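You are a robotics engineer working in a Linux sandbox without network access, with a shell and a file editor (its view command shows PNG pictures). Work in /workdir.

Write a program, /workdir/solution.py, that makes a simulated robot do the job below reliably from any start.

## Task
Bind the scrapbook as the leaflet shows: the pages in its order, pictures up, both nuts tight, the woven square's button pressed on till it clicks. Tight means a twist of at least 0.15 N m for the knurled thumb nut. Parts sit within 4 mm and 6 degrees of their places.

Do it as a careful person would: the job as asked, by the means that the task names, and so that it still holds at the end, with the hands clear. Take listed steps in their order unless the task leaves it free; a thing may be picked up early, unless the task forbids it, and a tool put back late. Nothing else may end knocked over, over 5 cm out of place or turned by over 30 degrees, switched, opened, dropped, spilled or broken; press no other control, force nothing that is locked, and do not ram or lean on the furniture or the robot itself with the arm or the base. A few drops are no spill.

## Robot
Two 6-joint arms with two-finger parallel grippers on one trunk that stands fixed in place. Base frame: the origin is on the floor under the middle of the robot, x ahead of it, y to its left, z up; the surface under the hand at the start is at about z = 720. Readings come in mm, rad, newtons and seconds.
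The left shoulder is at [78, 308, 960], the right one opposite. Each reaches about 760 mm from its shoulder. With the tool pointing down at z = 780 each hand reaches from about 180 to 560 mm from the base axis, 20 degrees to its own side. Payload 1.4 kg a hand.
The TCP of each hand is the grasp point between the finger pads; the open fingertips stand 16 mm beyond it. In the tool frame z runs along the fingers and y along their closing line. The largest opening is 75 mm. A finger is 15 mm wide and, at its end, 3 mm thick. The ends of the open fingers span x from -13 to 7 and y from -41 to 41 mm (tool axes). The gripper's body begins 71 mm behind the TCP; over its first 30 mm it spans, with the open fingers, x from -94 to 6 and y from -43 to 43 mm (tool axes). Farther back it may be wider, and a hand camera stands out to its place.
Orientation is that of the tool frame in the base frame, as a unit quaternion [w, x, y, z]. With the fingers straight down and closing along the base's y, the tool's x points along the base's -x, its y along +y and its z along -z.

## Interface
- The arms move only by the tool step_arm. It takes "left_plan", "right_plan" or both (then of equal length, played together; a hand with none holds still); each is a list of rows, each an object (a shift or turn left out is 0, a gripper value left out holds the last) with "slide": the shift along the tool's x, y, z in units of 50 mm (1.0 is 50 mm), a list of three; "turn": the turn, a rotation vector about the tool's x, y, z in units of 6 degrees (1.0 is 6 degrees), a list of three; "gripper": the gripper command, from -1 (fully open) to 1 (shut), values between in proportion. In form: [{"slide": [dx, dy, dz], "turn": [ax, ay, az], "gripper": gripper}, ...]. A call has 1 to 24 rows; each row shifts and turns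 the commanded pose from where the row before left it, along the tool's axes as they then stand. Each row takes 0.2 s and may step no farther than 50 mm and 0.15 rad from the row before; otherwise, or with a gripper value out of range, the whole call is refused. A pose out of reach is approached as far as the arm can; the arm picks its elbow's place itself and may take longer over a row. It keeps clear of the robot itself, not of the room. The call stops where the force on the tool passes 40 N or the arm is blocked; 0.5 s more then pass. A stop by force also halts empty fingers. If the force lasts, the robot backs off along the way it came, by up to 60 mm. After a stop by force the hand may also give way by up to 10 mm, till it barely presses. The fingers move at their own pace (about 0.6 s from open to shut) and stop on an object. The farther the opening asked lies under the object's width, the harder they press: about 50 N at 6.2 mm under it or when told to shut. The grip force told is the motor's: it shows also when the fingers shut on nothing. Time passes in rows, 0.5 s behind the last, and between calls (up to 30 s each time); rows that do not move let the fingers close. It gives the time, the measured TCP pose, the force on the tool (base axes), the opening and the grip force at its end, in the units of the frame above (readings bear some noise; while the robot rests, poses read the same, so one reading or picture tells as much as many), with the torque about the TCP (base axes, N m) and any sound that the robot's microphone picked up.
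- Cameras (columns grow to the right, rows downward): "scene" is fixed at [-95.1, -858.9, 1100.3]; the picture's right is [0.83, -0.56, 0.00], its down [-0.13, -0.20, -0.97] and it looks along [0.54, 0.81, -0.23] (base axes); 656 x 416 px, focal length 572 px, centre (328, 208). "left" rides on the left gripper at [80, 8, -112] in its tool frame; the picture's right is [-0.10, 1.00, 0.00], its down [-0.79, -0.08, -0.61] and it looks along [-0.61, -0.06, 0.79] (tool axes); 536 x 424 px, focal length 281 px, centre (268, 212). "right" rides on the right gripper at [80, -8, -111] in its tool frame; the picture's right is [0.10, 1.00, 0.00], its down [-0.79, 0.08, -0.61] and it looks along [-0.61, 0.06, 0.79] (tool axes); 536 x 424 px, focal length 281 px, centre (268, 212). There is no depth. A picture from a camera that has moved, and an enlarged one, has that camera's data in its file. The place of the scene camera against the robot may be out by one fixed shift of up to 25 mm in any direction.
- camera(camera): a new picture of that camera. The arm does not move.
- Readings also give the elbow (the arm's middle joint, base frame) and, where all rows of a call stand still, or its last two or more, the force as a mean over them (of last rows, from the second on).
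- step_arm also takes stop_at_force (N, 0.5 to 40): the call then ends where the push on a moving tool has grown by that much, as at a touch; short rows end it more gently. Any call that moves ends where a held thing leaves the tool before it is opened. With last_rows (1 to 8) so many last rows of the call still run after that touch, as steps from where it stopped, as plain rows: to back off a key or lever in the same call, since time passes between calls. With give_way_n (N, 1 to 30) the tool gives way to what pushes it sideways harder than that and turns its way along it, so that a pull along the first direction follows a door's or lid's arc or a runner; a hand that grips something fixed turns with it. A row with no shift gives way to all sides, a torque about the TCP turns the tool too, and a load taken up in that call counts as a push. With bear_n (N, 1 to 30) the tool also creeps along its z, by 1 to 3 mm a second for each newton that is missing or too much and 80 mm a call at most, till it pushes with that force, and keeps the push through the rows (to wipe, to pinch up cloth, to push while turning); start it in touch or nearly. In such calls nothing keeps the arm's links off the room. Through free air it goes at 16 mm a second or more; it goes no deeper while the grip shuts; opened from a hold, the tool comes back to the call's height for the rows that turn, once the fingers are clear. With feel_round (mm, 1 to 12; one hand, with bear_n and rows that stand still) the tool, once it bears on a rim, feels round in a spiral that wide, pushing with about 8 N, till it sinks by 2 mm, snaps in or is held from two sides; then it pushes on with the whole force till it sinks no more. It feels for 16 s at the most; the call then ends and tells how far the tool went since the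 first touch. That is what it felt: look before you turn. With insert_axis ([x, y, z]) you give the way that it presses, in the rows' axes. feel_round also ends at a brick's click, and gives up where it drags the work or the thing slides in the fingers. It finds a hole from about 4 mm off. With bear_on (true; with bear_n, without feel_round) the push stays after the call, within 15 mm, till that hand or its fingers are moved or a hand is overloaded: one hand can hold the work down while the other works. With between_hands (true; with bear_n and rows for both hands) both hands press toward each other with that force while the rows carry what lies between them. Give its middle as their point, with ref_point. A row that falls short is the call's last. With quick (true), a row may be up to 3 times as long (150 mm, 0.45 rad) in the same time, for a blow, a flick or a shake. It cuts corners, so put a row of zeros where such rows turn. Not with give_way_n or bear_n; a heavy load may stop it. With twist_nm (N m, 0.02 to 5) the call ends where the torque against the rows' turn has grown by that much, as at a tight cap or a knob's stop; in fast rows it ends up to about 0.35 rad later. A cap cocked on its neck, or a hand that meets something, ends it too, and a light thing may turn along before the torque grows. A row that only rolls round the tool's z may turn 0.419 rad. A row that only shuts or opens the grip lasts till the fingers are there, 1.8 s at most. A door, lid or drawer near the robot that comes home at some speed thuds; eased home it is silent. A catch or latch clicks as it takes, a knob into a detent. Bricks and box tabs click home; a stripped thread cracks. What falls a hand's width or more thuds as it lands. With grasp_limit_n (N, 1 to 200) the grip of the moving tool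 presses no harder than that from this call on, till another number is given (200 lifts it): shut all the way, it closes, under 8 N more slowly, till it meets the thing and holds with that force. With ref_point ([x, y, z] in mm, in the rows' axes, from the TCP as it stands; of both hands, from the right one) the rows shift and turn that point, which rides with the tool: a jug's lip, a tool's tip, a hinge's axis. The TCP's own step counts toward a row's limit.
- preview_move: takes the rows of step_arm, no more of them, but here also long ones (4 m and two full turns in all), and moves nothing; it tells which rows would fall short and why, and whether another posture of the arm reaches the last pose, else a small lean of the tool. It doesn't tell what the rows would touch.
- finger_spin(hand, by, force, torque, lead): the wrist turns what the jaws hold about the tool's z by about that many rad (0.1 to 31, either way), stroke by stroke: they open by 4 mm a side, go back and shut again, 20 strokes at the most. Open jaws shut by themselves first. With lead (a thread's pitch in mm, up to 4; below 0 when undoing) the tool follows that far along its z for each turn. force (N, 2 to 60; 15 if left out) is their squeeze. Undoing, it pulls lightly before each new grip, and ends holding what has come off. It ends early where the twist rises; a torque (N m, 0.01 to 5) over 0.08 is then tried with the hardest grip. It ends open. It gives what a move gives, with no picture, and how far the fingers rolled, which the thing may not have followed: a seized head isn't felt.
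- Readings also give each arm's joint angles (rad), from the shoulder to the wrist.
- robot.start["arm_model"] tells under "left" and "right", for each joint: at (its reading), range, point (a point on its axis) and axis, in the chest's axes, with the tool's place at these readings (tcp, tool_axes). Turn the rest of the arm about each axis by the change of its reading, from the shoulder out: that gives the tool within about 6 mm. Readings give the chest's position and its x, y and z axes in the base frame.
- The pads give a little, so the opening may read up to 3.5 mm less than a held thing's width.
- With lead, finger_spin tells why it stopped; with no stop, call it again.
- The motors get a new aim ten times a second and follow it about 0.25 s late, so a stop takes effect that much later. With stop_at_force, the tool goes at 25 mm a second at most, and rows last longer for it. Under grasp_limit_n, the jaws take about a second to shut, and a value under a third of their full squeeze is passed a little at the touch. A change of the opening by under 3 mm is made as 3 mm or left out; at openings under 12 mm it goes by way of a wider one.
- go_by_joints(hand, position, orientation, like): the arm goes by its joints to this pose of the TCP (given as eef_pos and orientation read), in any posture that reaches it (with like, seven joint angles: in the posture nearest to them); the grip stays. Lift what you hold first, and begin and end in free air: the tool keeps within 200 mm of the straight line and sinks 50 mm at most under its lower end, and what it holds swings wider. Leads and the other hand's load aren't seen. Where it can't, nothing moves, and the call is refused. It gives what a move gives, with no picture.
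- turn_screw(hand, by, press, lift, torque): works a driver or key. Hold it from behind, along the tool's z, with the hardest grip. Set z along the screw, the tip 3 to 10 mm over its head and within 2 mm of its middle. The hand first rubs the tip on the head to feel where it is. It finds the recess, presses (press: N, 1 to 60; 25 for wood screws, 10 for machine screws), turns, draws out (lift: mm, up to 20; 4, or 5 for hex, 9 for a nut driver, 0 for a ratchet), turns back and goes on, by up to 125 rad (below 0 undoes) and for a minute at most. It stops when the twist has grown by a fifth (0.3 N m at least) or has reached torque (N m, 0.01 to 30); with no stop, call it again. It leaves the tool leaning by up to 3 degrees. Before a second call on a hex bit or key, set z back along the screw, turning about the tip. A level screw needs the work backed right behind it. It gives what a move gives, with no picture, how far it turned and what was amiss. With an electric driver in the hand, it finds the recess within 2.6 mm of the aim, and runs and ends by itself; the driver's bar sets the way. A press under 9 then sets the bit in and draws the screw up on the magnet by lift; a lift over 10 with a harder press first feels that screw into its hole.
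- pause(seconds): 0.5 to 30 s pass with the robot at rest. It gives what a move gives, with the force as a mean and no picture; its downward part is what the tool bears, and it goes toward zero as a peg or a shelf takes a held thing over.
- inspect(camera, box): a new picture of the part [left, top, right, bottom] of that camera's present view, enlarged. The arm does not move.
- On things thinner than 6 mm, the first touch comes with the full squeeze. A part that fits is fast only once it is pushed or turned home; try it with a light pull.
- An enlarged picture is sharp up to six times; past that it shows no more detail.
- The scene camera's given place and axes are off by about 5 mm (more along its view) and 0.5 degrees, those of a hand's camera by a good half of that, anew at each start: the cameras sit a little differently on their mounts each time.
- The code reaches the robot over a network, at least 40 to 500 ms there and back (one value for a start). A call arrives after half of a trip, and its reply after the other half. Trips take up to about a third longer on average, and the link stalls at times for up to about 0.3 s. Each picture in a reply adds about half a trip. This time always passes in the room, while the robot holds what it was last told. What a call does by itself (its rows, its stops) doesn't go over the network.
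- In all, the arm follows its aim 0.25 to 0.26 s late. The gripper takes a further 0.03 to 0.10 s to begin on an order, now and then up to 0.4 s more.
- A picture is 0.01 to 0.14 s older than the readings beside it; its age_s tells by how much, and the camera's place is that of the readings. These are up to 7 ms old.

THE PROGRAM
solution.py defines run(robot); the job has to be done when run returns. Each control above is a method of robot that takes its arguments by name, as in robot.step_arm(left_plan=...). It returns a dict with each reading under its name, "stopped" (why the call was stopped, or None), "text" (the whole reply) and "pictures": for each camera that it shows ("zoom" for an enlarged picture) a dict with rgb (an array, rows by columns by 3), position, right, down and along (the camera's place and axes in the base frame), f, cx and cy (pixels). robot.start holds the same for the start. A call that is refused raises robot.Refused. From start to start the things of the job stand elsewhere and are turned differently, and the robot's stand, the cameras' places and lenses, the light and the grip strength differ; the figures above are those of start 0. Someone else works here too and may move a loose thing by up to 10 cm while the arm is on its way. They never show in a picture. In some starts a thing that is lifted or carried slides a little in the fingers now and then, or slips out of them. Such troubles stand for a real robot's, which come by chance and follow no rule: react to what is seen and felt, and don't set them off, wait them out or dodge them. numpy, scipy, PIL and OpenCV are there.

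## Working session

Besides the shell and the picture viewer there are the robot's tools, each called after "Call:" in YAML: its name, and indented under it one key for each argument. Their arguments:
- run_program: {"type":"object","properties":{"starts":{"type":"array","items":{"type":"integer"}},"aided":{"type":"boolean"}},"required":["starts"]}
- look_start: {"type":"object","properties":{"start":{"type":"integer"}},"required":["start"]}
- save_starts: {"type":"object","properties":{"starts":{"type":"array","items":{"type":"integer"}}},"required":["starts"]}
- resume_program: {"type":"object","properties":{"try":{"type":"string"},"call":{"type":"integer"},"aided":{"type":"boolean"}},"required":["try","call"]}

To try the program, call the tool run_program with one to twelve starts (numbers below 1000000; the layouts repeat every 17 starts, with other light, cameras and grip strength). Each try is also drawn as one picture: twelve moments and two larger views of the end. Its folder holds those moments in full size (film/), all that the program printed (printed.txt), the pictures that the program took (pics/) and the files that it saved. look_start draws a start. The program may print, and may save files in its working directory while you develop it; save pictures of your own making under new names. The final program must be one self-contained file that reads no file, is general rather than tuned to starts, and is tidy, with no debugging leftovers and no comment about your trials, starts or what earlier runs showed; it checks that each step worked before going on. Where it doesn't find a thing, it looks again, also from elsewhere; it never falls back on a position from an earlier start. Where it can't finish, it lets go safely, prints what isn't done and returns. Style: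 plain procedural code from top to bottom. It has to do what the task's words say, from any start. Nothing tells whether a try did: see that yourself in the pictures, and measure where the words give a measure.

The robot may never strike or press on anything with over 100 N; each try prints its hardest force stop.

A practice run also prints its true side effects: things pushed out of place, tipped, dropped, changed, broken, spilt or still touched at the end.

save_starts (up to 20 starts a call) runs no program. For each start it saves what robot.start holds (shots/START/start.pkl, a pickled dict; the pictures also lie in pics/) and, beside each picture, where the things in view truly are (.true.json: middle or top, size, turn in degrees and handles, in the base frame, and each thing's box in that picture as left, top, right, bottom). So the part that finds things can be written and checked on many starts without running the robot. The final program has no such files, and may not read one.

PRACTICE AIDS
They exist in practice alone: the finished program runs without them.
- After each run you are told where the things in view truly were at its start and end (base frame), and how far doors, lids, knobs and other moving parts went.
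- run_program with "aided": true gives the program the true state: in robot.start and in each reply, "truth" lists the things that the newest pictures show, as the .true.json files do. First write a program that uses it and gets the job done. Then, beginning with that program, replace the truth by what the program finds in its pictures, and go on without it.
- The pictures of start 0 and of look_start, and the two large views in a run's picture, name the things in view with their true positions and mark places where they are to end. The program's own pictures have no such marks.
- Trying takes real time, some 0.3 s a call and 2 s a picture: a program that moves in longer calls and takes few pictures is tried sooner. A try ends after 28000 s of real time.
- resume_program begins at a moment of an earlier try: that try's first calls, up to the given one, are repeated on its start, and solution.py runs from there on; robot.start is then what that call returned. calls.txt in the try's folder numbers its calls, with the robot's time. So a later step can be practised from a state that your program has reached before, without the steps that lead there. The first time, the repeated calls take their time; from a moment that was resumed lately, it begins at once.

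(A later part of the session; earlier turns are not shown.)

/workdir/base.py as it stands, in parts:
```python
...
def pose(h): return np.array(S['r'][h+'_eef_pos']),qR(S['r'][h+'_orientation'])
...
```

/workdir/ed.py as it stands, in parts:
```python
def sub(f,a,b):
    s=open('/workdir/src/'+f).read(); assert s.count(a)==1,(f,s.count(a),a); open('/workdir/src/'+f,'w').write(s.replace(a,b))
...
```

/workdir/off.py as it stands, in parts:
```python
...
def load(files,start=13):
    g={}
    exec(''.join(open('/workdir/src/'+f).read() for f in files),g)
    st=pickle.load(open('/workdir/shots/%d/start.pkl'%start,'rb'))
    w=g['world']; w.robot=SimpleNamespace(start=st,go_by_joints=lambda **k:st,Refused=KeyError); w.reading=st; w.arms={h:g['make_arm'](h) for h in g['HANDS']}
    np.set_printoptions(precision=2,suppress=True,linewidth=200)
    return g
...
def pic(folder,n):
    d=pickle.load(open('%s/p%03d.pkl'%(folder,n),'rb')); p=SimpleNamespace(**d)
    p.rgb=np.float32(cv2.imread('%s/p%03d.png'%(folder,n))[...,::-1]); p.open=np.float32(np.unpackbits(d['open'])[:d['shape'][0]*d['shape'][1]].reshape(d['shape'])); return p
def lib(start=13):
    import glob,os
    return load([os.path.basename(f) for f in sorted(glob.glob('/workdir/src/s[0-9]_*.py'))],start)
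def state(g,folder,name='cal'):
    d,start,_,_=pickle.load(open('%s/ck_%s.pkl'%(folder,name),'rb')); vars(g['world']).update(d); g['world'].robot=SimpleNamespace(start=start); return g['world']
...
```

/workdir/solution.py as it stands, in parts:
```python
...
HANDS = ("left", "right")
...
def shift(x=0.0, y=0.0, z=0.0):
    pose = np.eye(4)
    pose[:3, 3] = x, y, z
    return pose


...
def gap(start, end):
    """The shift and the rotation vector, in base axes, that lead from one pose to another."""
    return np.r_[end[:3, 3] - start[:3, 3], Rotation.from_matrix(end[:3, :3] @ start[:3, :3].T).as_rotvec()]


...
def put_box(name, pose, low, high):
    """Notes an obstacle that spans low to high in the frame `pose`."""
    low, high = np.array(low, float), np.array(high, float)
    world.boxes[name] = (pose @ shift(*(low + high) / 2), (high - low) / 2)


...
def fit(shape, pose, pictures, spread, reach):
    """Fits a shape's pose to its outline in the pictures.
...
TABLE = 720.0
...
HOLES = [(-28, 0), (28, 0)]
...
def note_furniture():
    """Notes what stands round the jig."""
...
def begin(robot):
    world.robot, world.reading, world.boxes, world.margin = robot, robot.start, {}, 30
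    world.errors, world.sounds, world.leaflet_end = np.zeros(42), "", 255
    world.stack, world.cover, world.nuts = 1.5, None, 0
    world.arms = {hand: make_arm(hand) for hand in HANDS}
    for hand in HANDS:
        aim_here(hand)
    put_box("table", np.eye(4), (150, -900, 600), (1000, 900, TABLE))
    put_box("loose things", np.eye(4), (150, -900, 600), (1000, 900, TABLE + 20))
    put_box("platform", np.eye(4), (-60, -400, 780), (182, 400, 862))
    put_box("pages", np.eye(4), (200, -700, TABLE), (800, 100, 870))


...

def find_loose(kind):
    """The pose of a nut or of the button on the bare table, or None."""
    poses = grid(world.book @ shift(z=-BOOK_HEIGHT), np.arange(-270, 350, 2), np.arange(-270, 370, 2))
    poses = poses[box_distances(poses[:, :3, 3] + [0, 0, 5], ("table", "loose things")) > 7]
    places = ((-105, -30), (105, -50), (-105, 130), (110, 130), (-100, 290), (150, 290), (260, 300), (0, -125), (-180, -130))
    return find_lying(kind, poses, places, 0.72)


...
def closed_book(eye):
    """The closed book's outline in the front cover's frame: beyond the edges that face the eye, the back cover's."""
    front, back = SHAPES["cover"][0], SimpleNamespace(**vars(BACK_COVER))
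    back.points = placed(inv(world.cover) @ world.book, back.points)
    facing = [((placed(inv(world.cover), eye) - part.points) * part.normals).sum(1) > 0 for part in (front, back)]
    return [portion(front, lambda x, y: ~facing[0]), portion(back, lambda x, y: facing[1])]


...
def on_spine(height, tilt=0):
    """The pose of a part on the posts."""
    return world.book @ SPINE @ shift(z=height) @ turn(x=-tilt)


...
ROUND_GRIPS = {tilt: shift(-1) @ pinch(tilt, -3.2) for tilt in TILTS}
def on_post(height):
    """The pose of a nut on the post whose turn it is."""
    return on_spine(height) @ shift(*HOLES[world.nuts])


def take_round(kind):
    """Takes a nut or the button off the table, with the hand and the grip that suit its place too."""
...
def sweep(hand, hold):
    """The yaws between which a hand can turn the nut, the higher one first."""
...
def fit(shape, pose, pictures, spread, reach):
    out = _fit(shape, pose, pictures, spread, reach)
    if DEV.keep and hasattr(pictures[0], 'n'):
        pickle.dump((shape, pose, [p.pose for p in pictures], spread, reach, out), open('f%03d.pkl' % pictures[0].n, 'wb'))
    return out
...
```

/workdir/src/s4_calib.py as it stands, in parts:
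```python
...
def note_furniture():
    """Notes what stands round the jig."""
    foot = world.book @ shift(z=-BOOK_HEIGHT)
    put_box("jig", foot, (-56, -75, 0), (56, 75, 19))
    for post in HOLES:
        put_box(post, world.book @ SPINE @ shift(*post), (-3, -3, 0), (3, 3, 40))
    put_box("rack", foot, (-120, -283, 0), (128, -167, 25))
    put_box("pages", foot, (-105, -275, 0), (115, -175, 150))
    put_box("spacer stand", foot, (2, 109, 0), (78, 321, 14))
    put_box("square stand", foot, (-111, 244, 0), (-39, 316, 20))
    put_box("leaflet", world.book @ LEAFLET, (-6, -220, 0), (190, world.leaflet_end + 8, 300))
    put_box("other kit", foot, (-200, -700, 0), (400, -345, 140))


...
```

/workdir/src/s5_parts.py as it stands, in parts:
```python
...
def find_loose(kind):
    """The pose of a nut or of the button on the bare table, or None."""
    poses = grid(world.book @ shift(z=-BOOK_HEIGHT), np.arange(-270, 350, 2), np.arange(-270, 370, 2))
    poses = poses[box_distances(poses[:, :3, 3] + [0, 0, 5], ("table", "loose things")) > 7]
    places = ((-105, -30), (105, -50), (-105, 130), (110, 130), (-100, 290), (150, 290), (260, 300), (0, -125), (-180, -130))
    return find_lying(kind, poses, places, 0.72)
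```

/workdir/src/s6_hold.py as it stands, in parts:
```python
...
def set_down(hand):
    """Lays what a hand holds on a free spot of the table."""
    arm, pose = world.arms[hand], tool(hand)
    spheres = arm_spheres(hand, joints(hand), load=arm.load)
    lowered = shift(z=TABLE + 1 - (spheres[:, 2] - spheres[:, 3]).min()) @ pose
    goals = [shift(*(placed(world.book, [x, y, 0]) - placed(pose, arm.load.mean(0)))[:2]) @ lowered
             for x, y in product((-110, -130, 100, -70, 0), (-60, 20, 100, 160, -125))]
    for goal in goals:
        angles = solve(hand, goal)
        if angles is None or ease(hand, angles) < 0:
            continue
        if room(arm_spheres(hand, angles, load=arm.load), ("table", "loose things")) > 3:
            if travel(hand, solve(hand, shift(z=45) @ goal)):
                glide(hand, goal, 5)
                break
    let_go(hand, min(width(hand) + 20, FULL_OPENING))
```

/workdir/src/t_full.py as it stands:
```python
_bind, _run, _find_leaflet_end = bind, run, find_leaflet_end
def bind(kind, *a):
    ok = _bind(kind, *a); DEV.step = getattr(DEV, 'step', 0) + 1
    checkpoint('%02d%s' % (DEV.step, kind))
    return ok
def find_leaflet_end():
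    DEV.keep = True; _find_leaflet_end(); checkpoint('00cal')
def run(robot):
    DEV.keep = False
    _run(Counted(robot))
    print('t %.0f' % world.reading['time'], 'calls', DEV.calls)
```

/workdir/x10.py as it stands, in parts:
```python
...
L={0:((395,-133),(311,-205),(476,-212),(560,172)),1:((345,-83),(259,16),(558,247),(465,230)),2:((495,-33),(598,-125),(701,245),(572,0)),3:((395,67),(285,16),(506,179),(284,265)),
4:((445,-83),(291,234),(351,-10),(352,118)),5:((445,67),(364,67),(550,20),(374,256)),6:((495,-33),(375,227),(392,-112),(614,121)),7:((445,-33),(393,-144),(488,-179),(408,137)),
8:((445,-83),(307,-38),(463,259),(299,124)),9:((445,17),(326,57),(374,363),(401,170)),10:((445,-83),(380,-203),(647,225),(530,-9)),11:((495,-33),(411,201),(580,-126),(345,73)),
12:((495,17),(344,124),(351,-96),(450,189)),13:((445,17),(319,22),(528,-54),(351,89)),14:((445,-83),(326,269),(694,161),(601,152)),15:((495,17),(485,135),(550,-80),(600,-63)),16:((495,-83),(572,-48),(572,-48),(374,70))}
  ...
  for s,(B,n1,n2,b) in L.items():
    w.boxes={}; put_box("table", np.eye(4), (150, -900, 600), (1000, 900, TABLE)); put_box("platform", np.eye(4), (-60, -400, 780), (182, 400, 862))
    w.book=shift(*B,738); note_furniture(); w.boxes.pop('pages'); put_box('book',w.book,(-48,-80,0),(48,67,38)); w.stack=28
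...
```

```bash
cd /workdir && cat > chk.py <<'E'
import ast,sys,builtins
src=open(sys.argv[1] if len(sys.argv)>1 else 'solution.py').read(); t=ast.parse(src)
defined=set(dir(builtins)); used={}
for n in ast.walk(t):
    if isinstance(n,(ast.FunctionDef,ast.ClassDef)): defined.add(n.name)
    elif isinstance(n,ast.arg): defined.add(n.arg)
    elif isinstance(n,ast.alias): defined.add((n.asname or n.name).split('.')[0])
    elif isinstance(n,ast.ExceptHandler) and n.name: defined.add(n.name)
    elif isinstance(n,ast.Name):
        if isinstance(n.ctx,ast.Load): used[n.id]=used.get(n.id,0)+1
        else: defined.add(n.id)
print('undefined',set(used)-defined)
top=[n.name for n in t.body if isinstance(n,ast.FunctionDef)]+[x.id for n in t.body if isinstance(n,ast.Assign) for x in n.targets if isinstance(x,ast.Name)]
print('unused',[x for x in top if x not in used])
E
python3 chk.py; cat > x17.py <<'E'
from off import *
g=lib(0); globals().update(g)
for f,ck,ns in (('runs/029_start0','square',(165,167,171,193,199,204,208,238,241,243,253)),):
    w=state(g,f,ck); w.cover=on_spine(25)
    for n in ns:
        p=pic(f,n)
        shape=[q for q in closed_book(p.pose[:3,3]) if len(q.points)]
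        seen,share=fit(shape,w.cover,[p],(2,2,1,.4,.4,.6),6)
        s2,sh2=fit(shape,seen,[p],(5,5,5,.4,.4,.6),2)
        print(n,p.hand,(inv(w.book)@p.pose)[:3,3].round(),[len(q.points) for q in shape],'%.2f'%share,gap(w.cover,seen)*[1,1,1,57,57,57],'%.2f'%sh2,gap(w.cover,s2)*[1,1,1,57,57,57])
E
python3 x17.py
cat > x12.py <<'E'
from x10 import *
ENDS={0:249,14:170,2:187,10:235,1:250,6:180}
for s,(B,n1,n2,b) in L.items():
    if len(sys.argv)>1 and str(s) not in sys.argv[1:]: continue
    w.boxes={}; put_box("table", np.eye(4), (150, -900, 600), (1000, 900, TABLE)); put_box("loose things", np.eye(4), (150, -900, 600), (1000, 900, TABLE + 20)); put_box("platform", np.eye(4), (-60, -400, 780), (182, 400, 862))
    w.leaflet_end=ENDS.get(s,250); w.book=shift(*B,738); note_furniture(); w.boxes.pop('pages'); put_box('book',w.book,(-48,-80,0),(48,67,28)); w.stack=28; w.cover=on_spine(25)
    out=[]; g['note']=lambda *a: out.append('%.2f %s %d t%d'%a[2])
    g['pick_up']=lambda *a:True
    t=time.time()
    for w.nuts in (0,1):
        for n in (n1,n2):
            g['find_loose']=lambda k:shift(*n,720)
            if not take_round('nut'): out.append('none')
        put_box(HOLES[w.nuts], on_post(w.stack), (-10, -10, 0), (10, 10, 12))
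        plans = [(*sweep(other, hold), other, tilt) for other, (tilt, hold) in product(HANDS, ROUND_GRIPS.items())]
        out.append('[%d %d %s t%d]'%max(plans, key=lambda plan: plan[0] - plan[1] - plan[3]))
    g['find_loose']=lambda k:shift(*b,720); take_round('button')
    print(s,' | '.join(out),'%.0fs'%(time.time()-t),flush=True)
E
nproc; for s in "0 1 2 3" "4 5 6 7" "8 9 10 11" "12 13 14 15 16"; do python3 x12.py $s & done; wait
```

```text
undefined set()
unused ['resume']
165 right [-67. -36. 174.] [109, 35] 0.80 [-0.4   1.37 -0.4   0.51 -0.16 -0.43] 0.80 [-0.38  1.33 -0.38  0.71 -0.27 -0.42]
167 right [-69. -37. 168.] [109, 35] 0.78 [-0.46  1.15 -0.15  0.51 -0.15 -0.49] 0.78 [-0.49  1.06 -0.08  0.71 -0.25 -0.46]
171 right [-71. -37. 148.] [109, 35] 0.73 [-0.59  1.77  0.08  0.45 -0.04 -0.53] 0.74 [-0.51  1.79  0.15  0.66 -0.06 -0.63]
193 right [-68. -36. 190.] [109, 35] 0.78 [ 1.06 -0.77 -0.37  0.02  0.16 -0.39] 0.78 [ 1.17 -0.7  -0.4  -0.06  0.3  -0.45]
199 right [   6. -127.  150.] [122, 23] 0.70 [ 0.29 -1.41 -0.29 -0.36  0.03 -0.68] 0.70 [ 0.39 -0.9  -0.59 -0.58  0.04 -0.75]
204 right [   5. -125.  133.] [122, 23] 0.61 [-1.15 -0.38 -0.68 -0.23  0.05 -0.37] 0.60 [-0.99  0.6  -1.13 -0.52  0.08 -0.46]
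208 right [   7. -123.  154.] [122, 23] 0.72 [-0.    0.19  0.59 -0.47  0.04 -0.64] 0.72 [ 0.    0.47  0.44 -0.61  0.06 -0.64]
238 left [-94.  68. 146.] [77, 58] 0.73 [-1.38 -0.67  0.14 -0.23  0.24 -0.05] 0.75 [-1.28 -0.56  0.14 -0.33  0.37 -0.14]
241 left [-96.  71. 116.] [77, 58] 0.78 [-1.    0.08  0.38 -0.13  0.47 -0.08] 0.79 [-0.97  0.12  0.51 -0.12  0.66 -0.12]
243 left [-95.  72. 115.] [77, 58] 0.78 [-1.23  0.51 -0.01  0.02  0.42 -0.16] 0.79 [-1.21  0.54  0.12  0.05  0.59 -0.18]
253 left [-98.  72. 108.] [77, 58] 0.50 [ 6.5   2.13 -2.21  0.83 -0.37 -0.19] 0.54 [ 7.48  1.97 -1.91  1.03 -0.38 -0.82]
2
8 0.90 right 50 t10 | 0.72 left 70 t10 | [60 -60 left t10] | 0.62 right 50 t10 | 0.55 left 80 t20 | [60 -60 right t10] | 0.90 right 120 t10 43s
0 0.80 right 130 t10 | 0.90 right -50 t10 | [60 -60 left t10] | 0.80 right 130 t10 | 0.90 right -50 t10 | [60 -60 right t10] | 0.38 left -60 t30 44s
4 0.72 left -60 t10 | 0.90 right -10 t10 | [60 -60 left t10] | 0.55 left 70 t20 | 0.62 right -10 t10 | [60 -60 right t10] | 0.85 right 50 t15 44s
12 0.90 left 0 t10 | 0.90 left 50 t10 | [60 -60 left t10] | 0.55 left -30 t20 | 0.55 left -30 t20 | [50 -70 left t15] | 0.63 left 0 t20 52s
1 0.83 right 70 t10 | 0.79 left 50 t10 | [60 -60 left t10] | 0.83 right 70 t10 | 0.79 left 50 t10 | [60 -60 left t10] | 0.85 left 30 t15 42s
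9 0.90 left -30 t10 | 0.90 left 50 t10 | [60 -60 left t10] | 0.89 left -30 t10 | 0.89 left 50 t10 | [60 -60 left t10] | 0.85 left 0 t15 45s
5 0.51 left 0 t25 | 0.51 left -20 t25 | [60 -60 left t10] | 0.51 left 0 t25 | 0.51 left -20 t25 | [60 -60 left t10] | 0.90 left 0 t10 54s
13 0.90 left -40 t10 | 0.55 right 20 t20 | [60 -60 left t10] | 0.89 left -40 t10 | 0.50 right 10 t25 | [60 -60 left t10] | 0.85 left -10 t15 49s
10 0.90 right -40 t10 | 0.37 left -50 t40 | [60 -60 left t10] | 0.62 right -40 t10 | 0.37 left -50 t40 | [60 -60 right t10] | 0.54 right 30 t20 54s
2 0.51 right 20 t25 | 0.31 left -30 t45 | [60 -60 left t10] | 0.46 right 40 t30 | 0.31 left -30 t45 | [30 -90 left t25] | 0.25 right 0 t30 59s
6 0.10 left 10 t30 | 0.59 left -50 t15 | [60 -60 left t10] | 0.10 left 10 t30 | 0.51 left -10 t25 | [30 -90 left t25] | 0.38 left -20 t30 55s
14 0.72 left 40 t10 | 0.31 left -30 t45 | [60 -60 left t10] | 0.55 left 50 t20 | 0.31 left -30 t45 | [60 -60 right t10] | 0.42 left -40 t25 54s
3 0.90 left -60 t10 | 0.87 left -90 t10 | [60 -60 left t10] | 0.90 left -60 t10 | 0.87 left -90 t10 | [60 -60 left t10] | 0.90 left -60 t10 44s
11 0.60 left -90 t10 | 0.55 right 20 t20 | [60 -60 left t10] | 0.39 left -90 t20 | 0.46 right 10 t30 | [30 -90 left t25] | 0.80 right 30 t20 49s
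7 0.83 right -70 t10 | 0.83 right 80 t10 | [60 -60 left t10] | 0.55 right 60 t20 | 0.55 right 90 t20 | [60 -60 left t10] | 0.75 left 0 t20 40s
15 0.60 left 20 t10 | 0.50 right -40 t25 | [60 -60 left t10] | 0.55 left 20 t20 | 0.27 right 90 t35 | [50 -70 left t15] | 0.38 right 20 t30 43s
16 0.49 right 10 t25 | 0.49 right 10 t25 | [60 -60 right t10] | 0.49 right 10 t25 | 0.49 right 10 t25 | [90 -30 right t25] | 0.85 right 0 t15 25s
```

```bash
cd /workdir && python3 - <<'E'
import json,cv2,numpy as np
for f in ('left','scene','right'):
    d=json.load(open('shots/6/pics/000_%s.true.json'%f))
    for t in (d if isinstance(d,list) else d.get('things',d)):
        if ('nut' in t['name'] or 'square' in t['name']) and 'box' in t: print(f,t)
a=[cv2.imread('shots/6/pics/000_%s.png'%f)[:416] for f in ('left','scene')]
cv2.imwrite('/tmp/m.png',cv2.resize(np.hstack(a),None,fx=1.5,fy=1.5,interpolation=cv2.INTER_CUBIC))
E
```

```text
left {'name': 'woven square', 'centre': [420.0, 247.0, 737.0], 'size': [54.0, 54.0, 3.0], 'yaw': -86.0, 'tilt': 0, 'foot_top_z': [736.0, 739.0], 'box': [111, 179, 160, 212]}
left {'name': 'knurled thumb nut', 'centre': [375.0, 227.0, 726.0], 'size': [25.0, 25.0, 12.0], 'yaw': 171.0, 'tilt': 3, 'foot_top_z': [720.0, 733.0], 'box': [103, 159, 124, 177]}
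scene {'name': 'woven square', 'centre': [420.0, 247.0, 737.0], 'size': [54.0, 54.0, 3.0], 'yaw': -86.0, 'tilt': 0, 'foot_top_z': [736.0, 739.0], 'box': [284, 301, 338, 323]}
scene {'name': 'knurled thumb nut', 'centre': [375.0, 227.0, 726.0], 'size': [25.0, 25.0, 12.0], 'yaw': 171.0, 'tilt': 3, 'foot_top_z': [720.0, 733.0], 'box': [341, 309, 362, 325]}
scene {'name': 'knurled thumb nut', 'centre': [392.0, -112.0, 726.0], 'size': [25.0, 25.0, 12.0], 'yaw': 2.0, 'tilt': 0, 'foot_top_z': [720.0, 732.0], 'box': [384, 239, 398, 249]}
right {'name': 'knurled thumb nut', 'centre': [392.0, -112.0, 726.0], 'size': [25.0, 25.0, 12.0], 'yaw': 2.0, 'tilt': 0, 'foot_top_z': [720.0, 732.0], 'box': [476, 167, 498, 183]}
```

View /tmp/m.png

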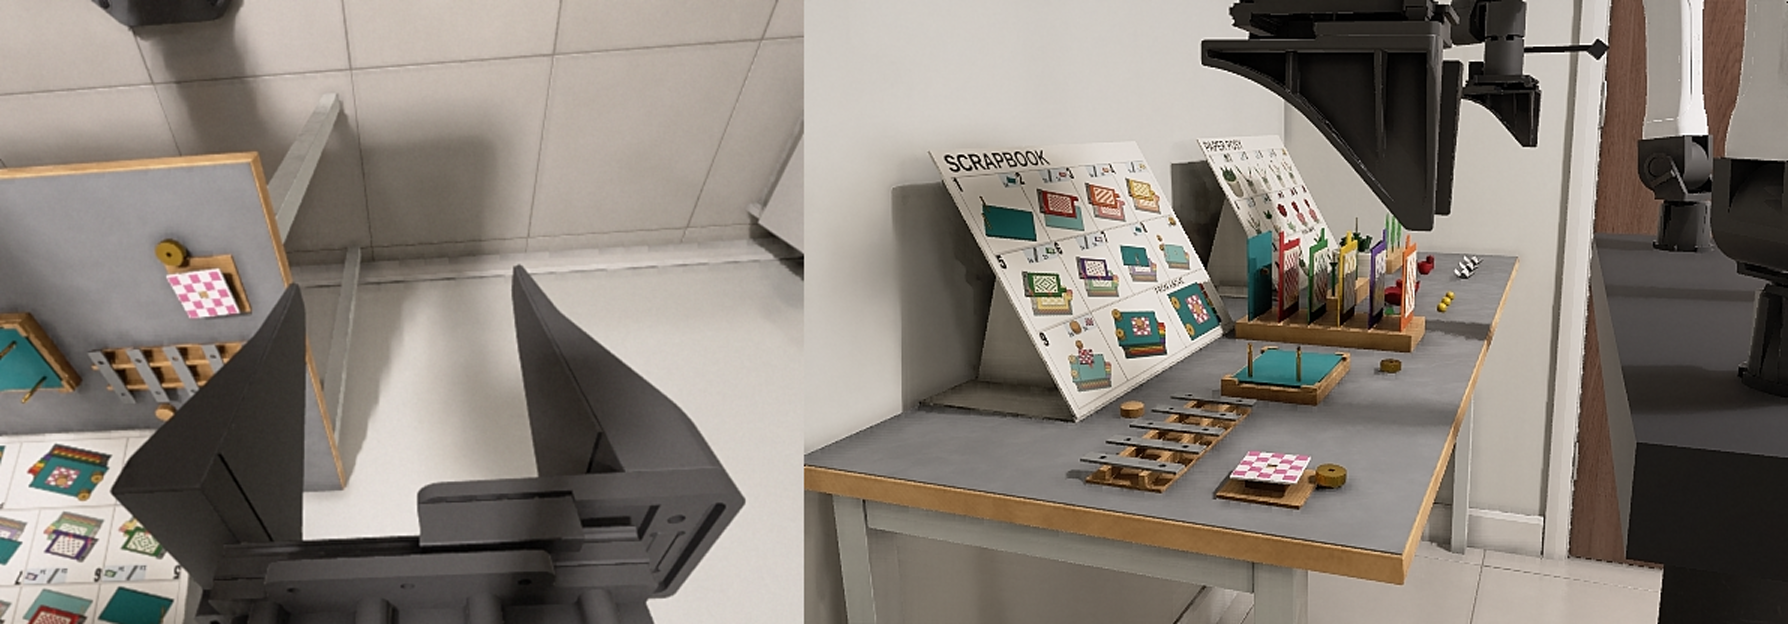

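```bash
cd /workdir && python3 - <<'E'
from ed import *
sub('s4_calib.py','''    put_box("square stand", foot, (-111, 244, 0), (-39, 316, 20))
''','''    put_box("square's plate", foot, (-110, 245, 0), (-40, 315, 3))
    put_box("square stand", foot, (-104, 251, 0), (-46, 309, 19))
''')
sub('s5_parts.py','poses[:, :3, 3] + [0, 0, 5], ("table", "loose things")) > 7]','poses[:, :3, 3] + [0, 0, 10], ("table", "loose things")) > 6]')
sub('s6_hold.py','product((-110, -130, 100, -70, 0)','product((-110, 100, -70, 0)')
E
python3 x12.py 6; ./mk.sh t_full.py; for d in runs/023* runs/024* runs/029* runs/031*; do stat -c '%y %n' $d/solution.py $d/film.png $d/ck_cal.pkl 2>/dev/null | cut -c12-19,36-; done
```

```text
6 0.50 left 10 t25 | 0.59 left -50 t15 | [60 -60 left t10] | 0.50 left 10 t25 | 0.51 left -10 t25 | [30 -90 left t25] | 0.38 left -20 t30 25s
22:57:56 runs/023_start0/solution.py
00:00:00 runs/023_start0/film.png
22:57:56 runs/023_start1/solution.py
00:00:00 runs/023_start1/film.png
23:02:01 runs/024_start0/solution.py
00:00:00 runs/024_start0/film.png
23:03:41 runs/024_start0/ck_cal.pkl
23:02:01 runs/024_start1/solution.py
00:00:00 runs/024_start1/film.png
23:03:33 runs/024_start1/ck_cal.pkl
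23:02:01 runs/024_start16/solution.py
00:00:00 runs/024_start16/film.png
23:03:24 runs/024_start16/ck_cal.pkl
23:02:02 runs/024_start3/solution.py
00:00:00 runs/024_start3/film.png
23:03:38 runs/024_start3/ck_cal.pkl
00:56:29 runs/029_start0/solution.py
00:00:00 runs/029_start0/film.png
01:30:34 runs/031_start0/solution.py
00:00:00 runs/031_start0/film.png
```

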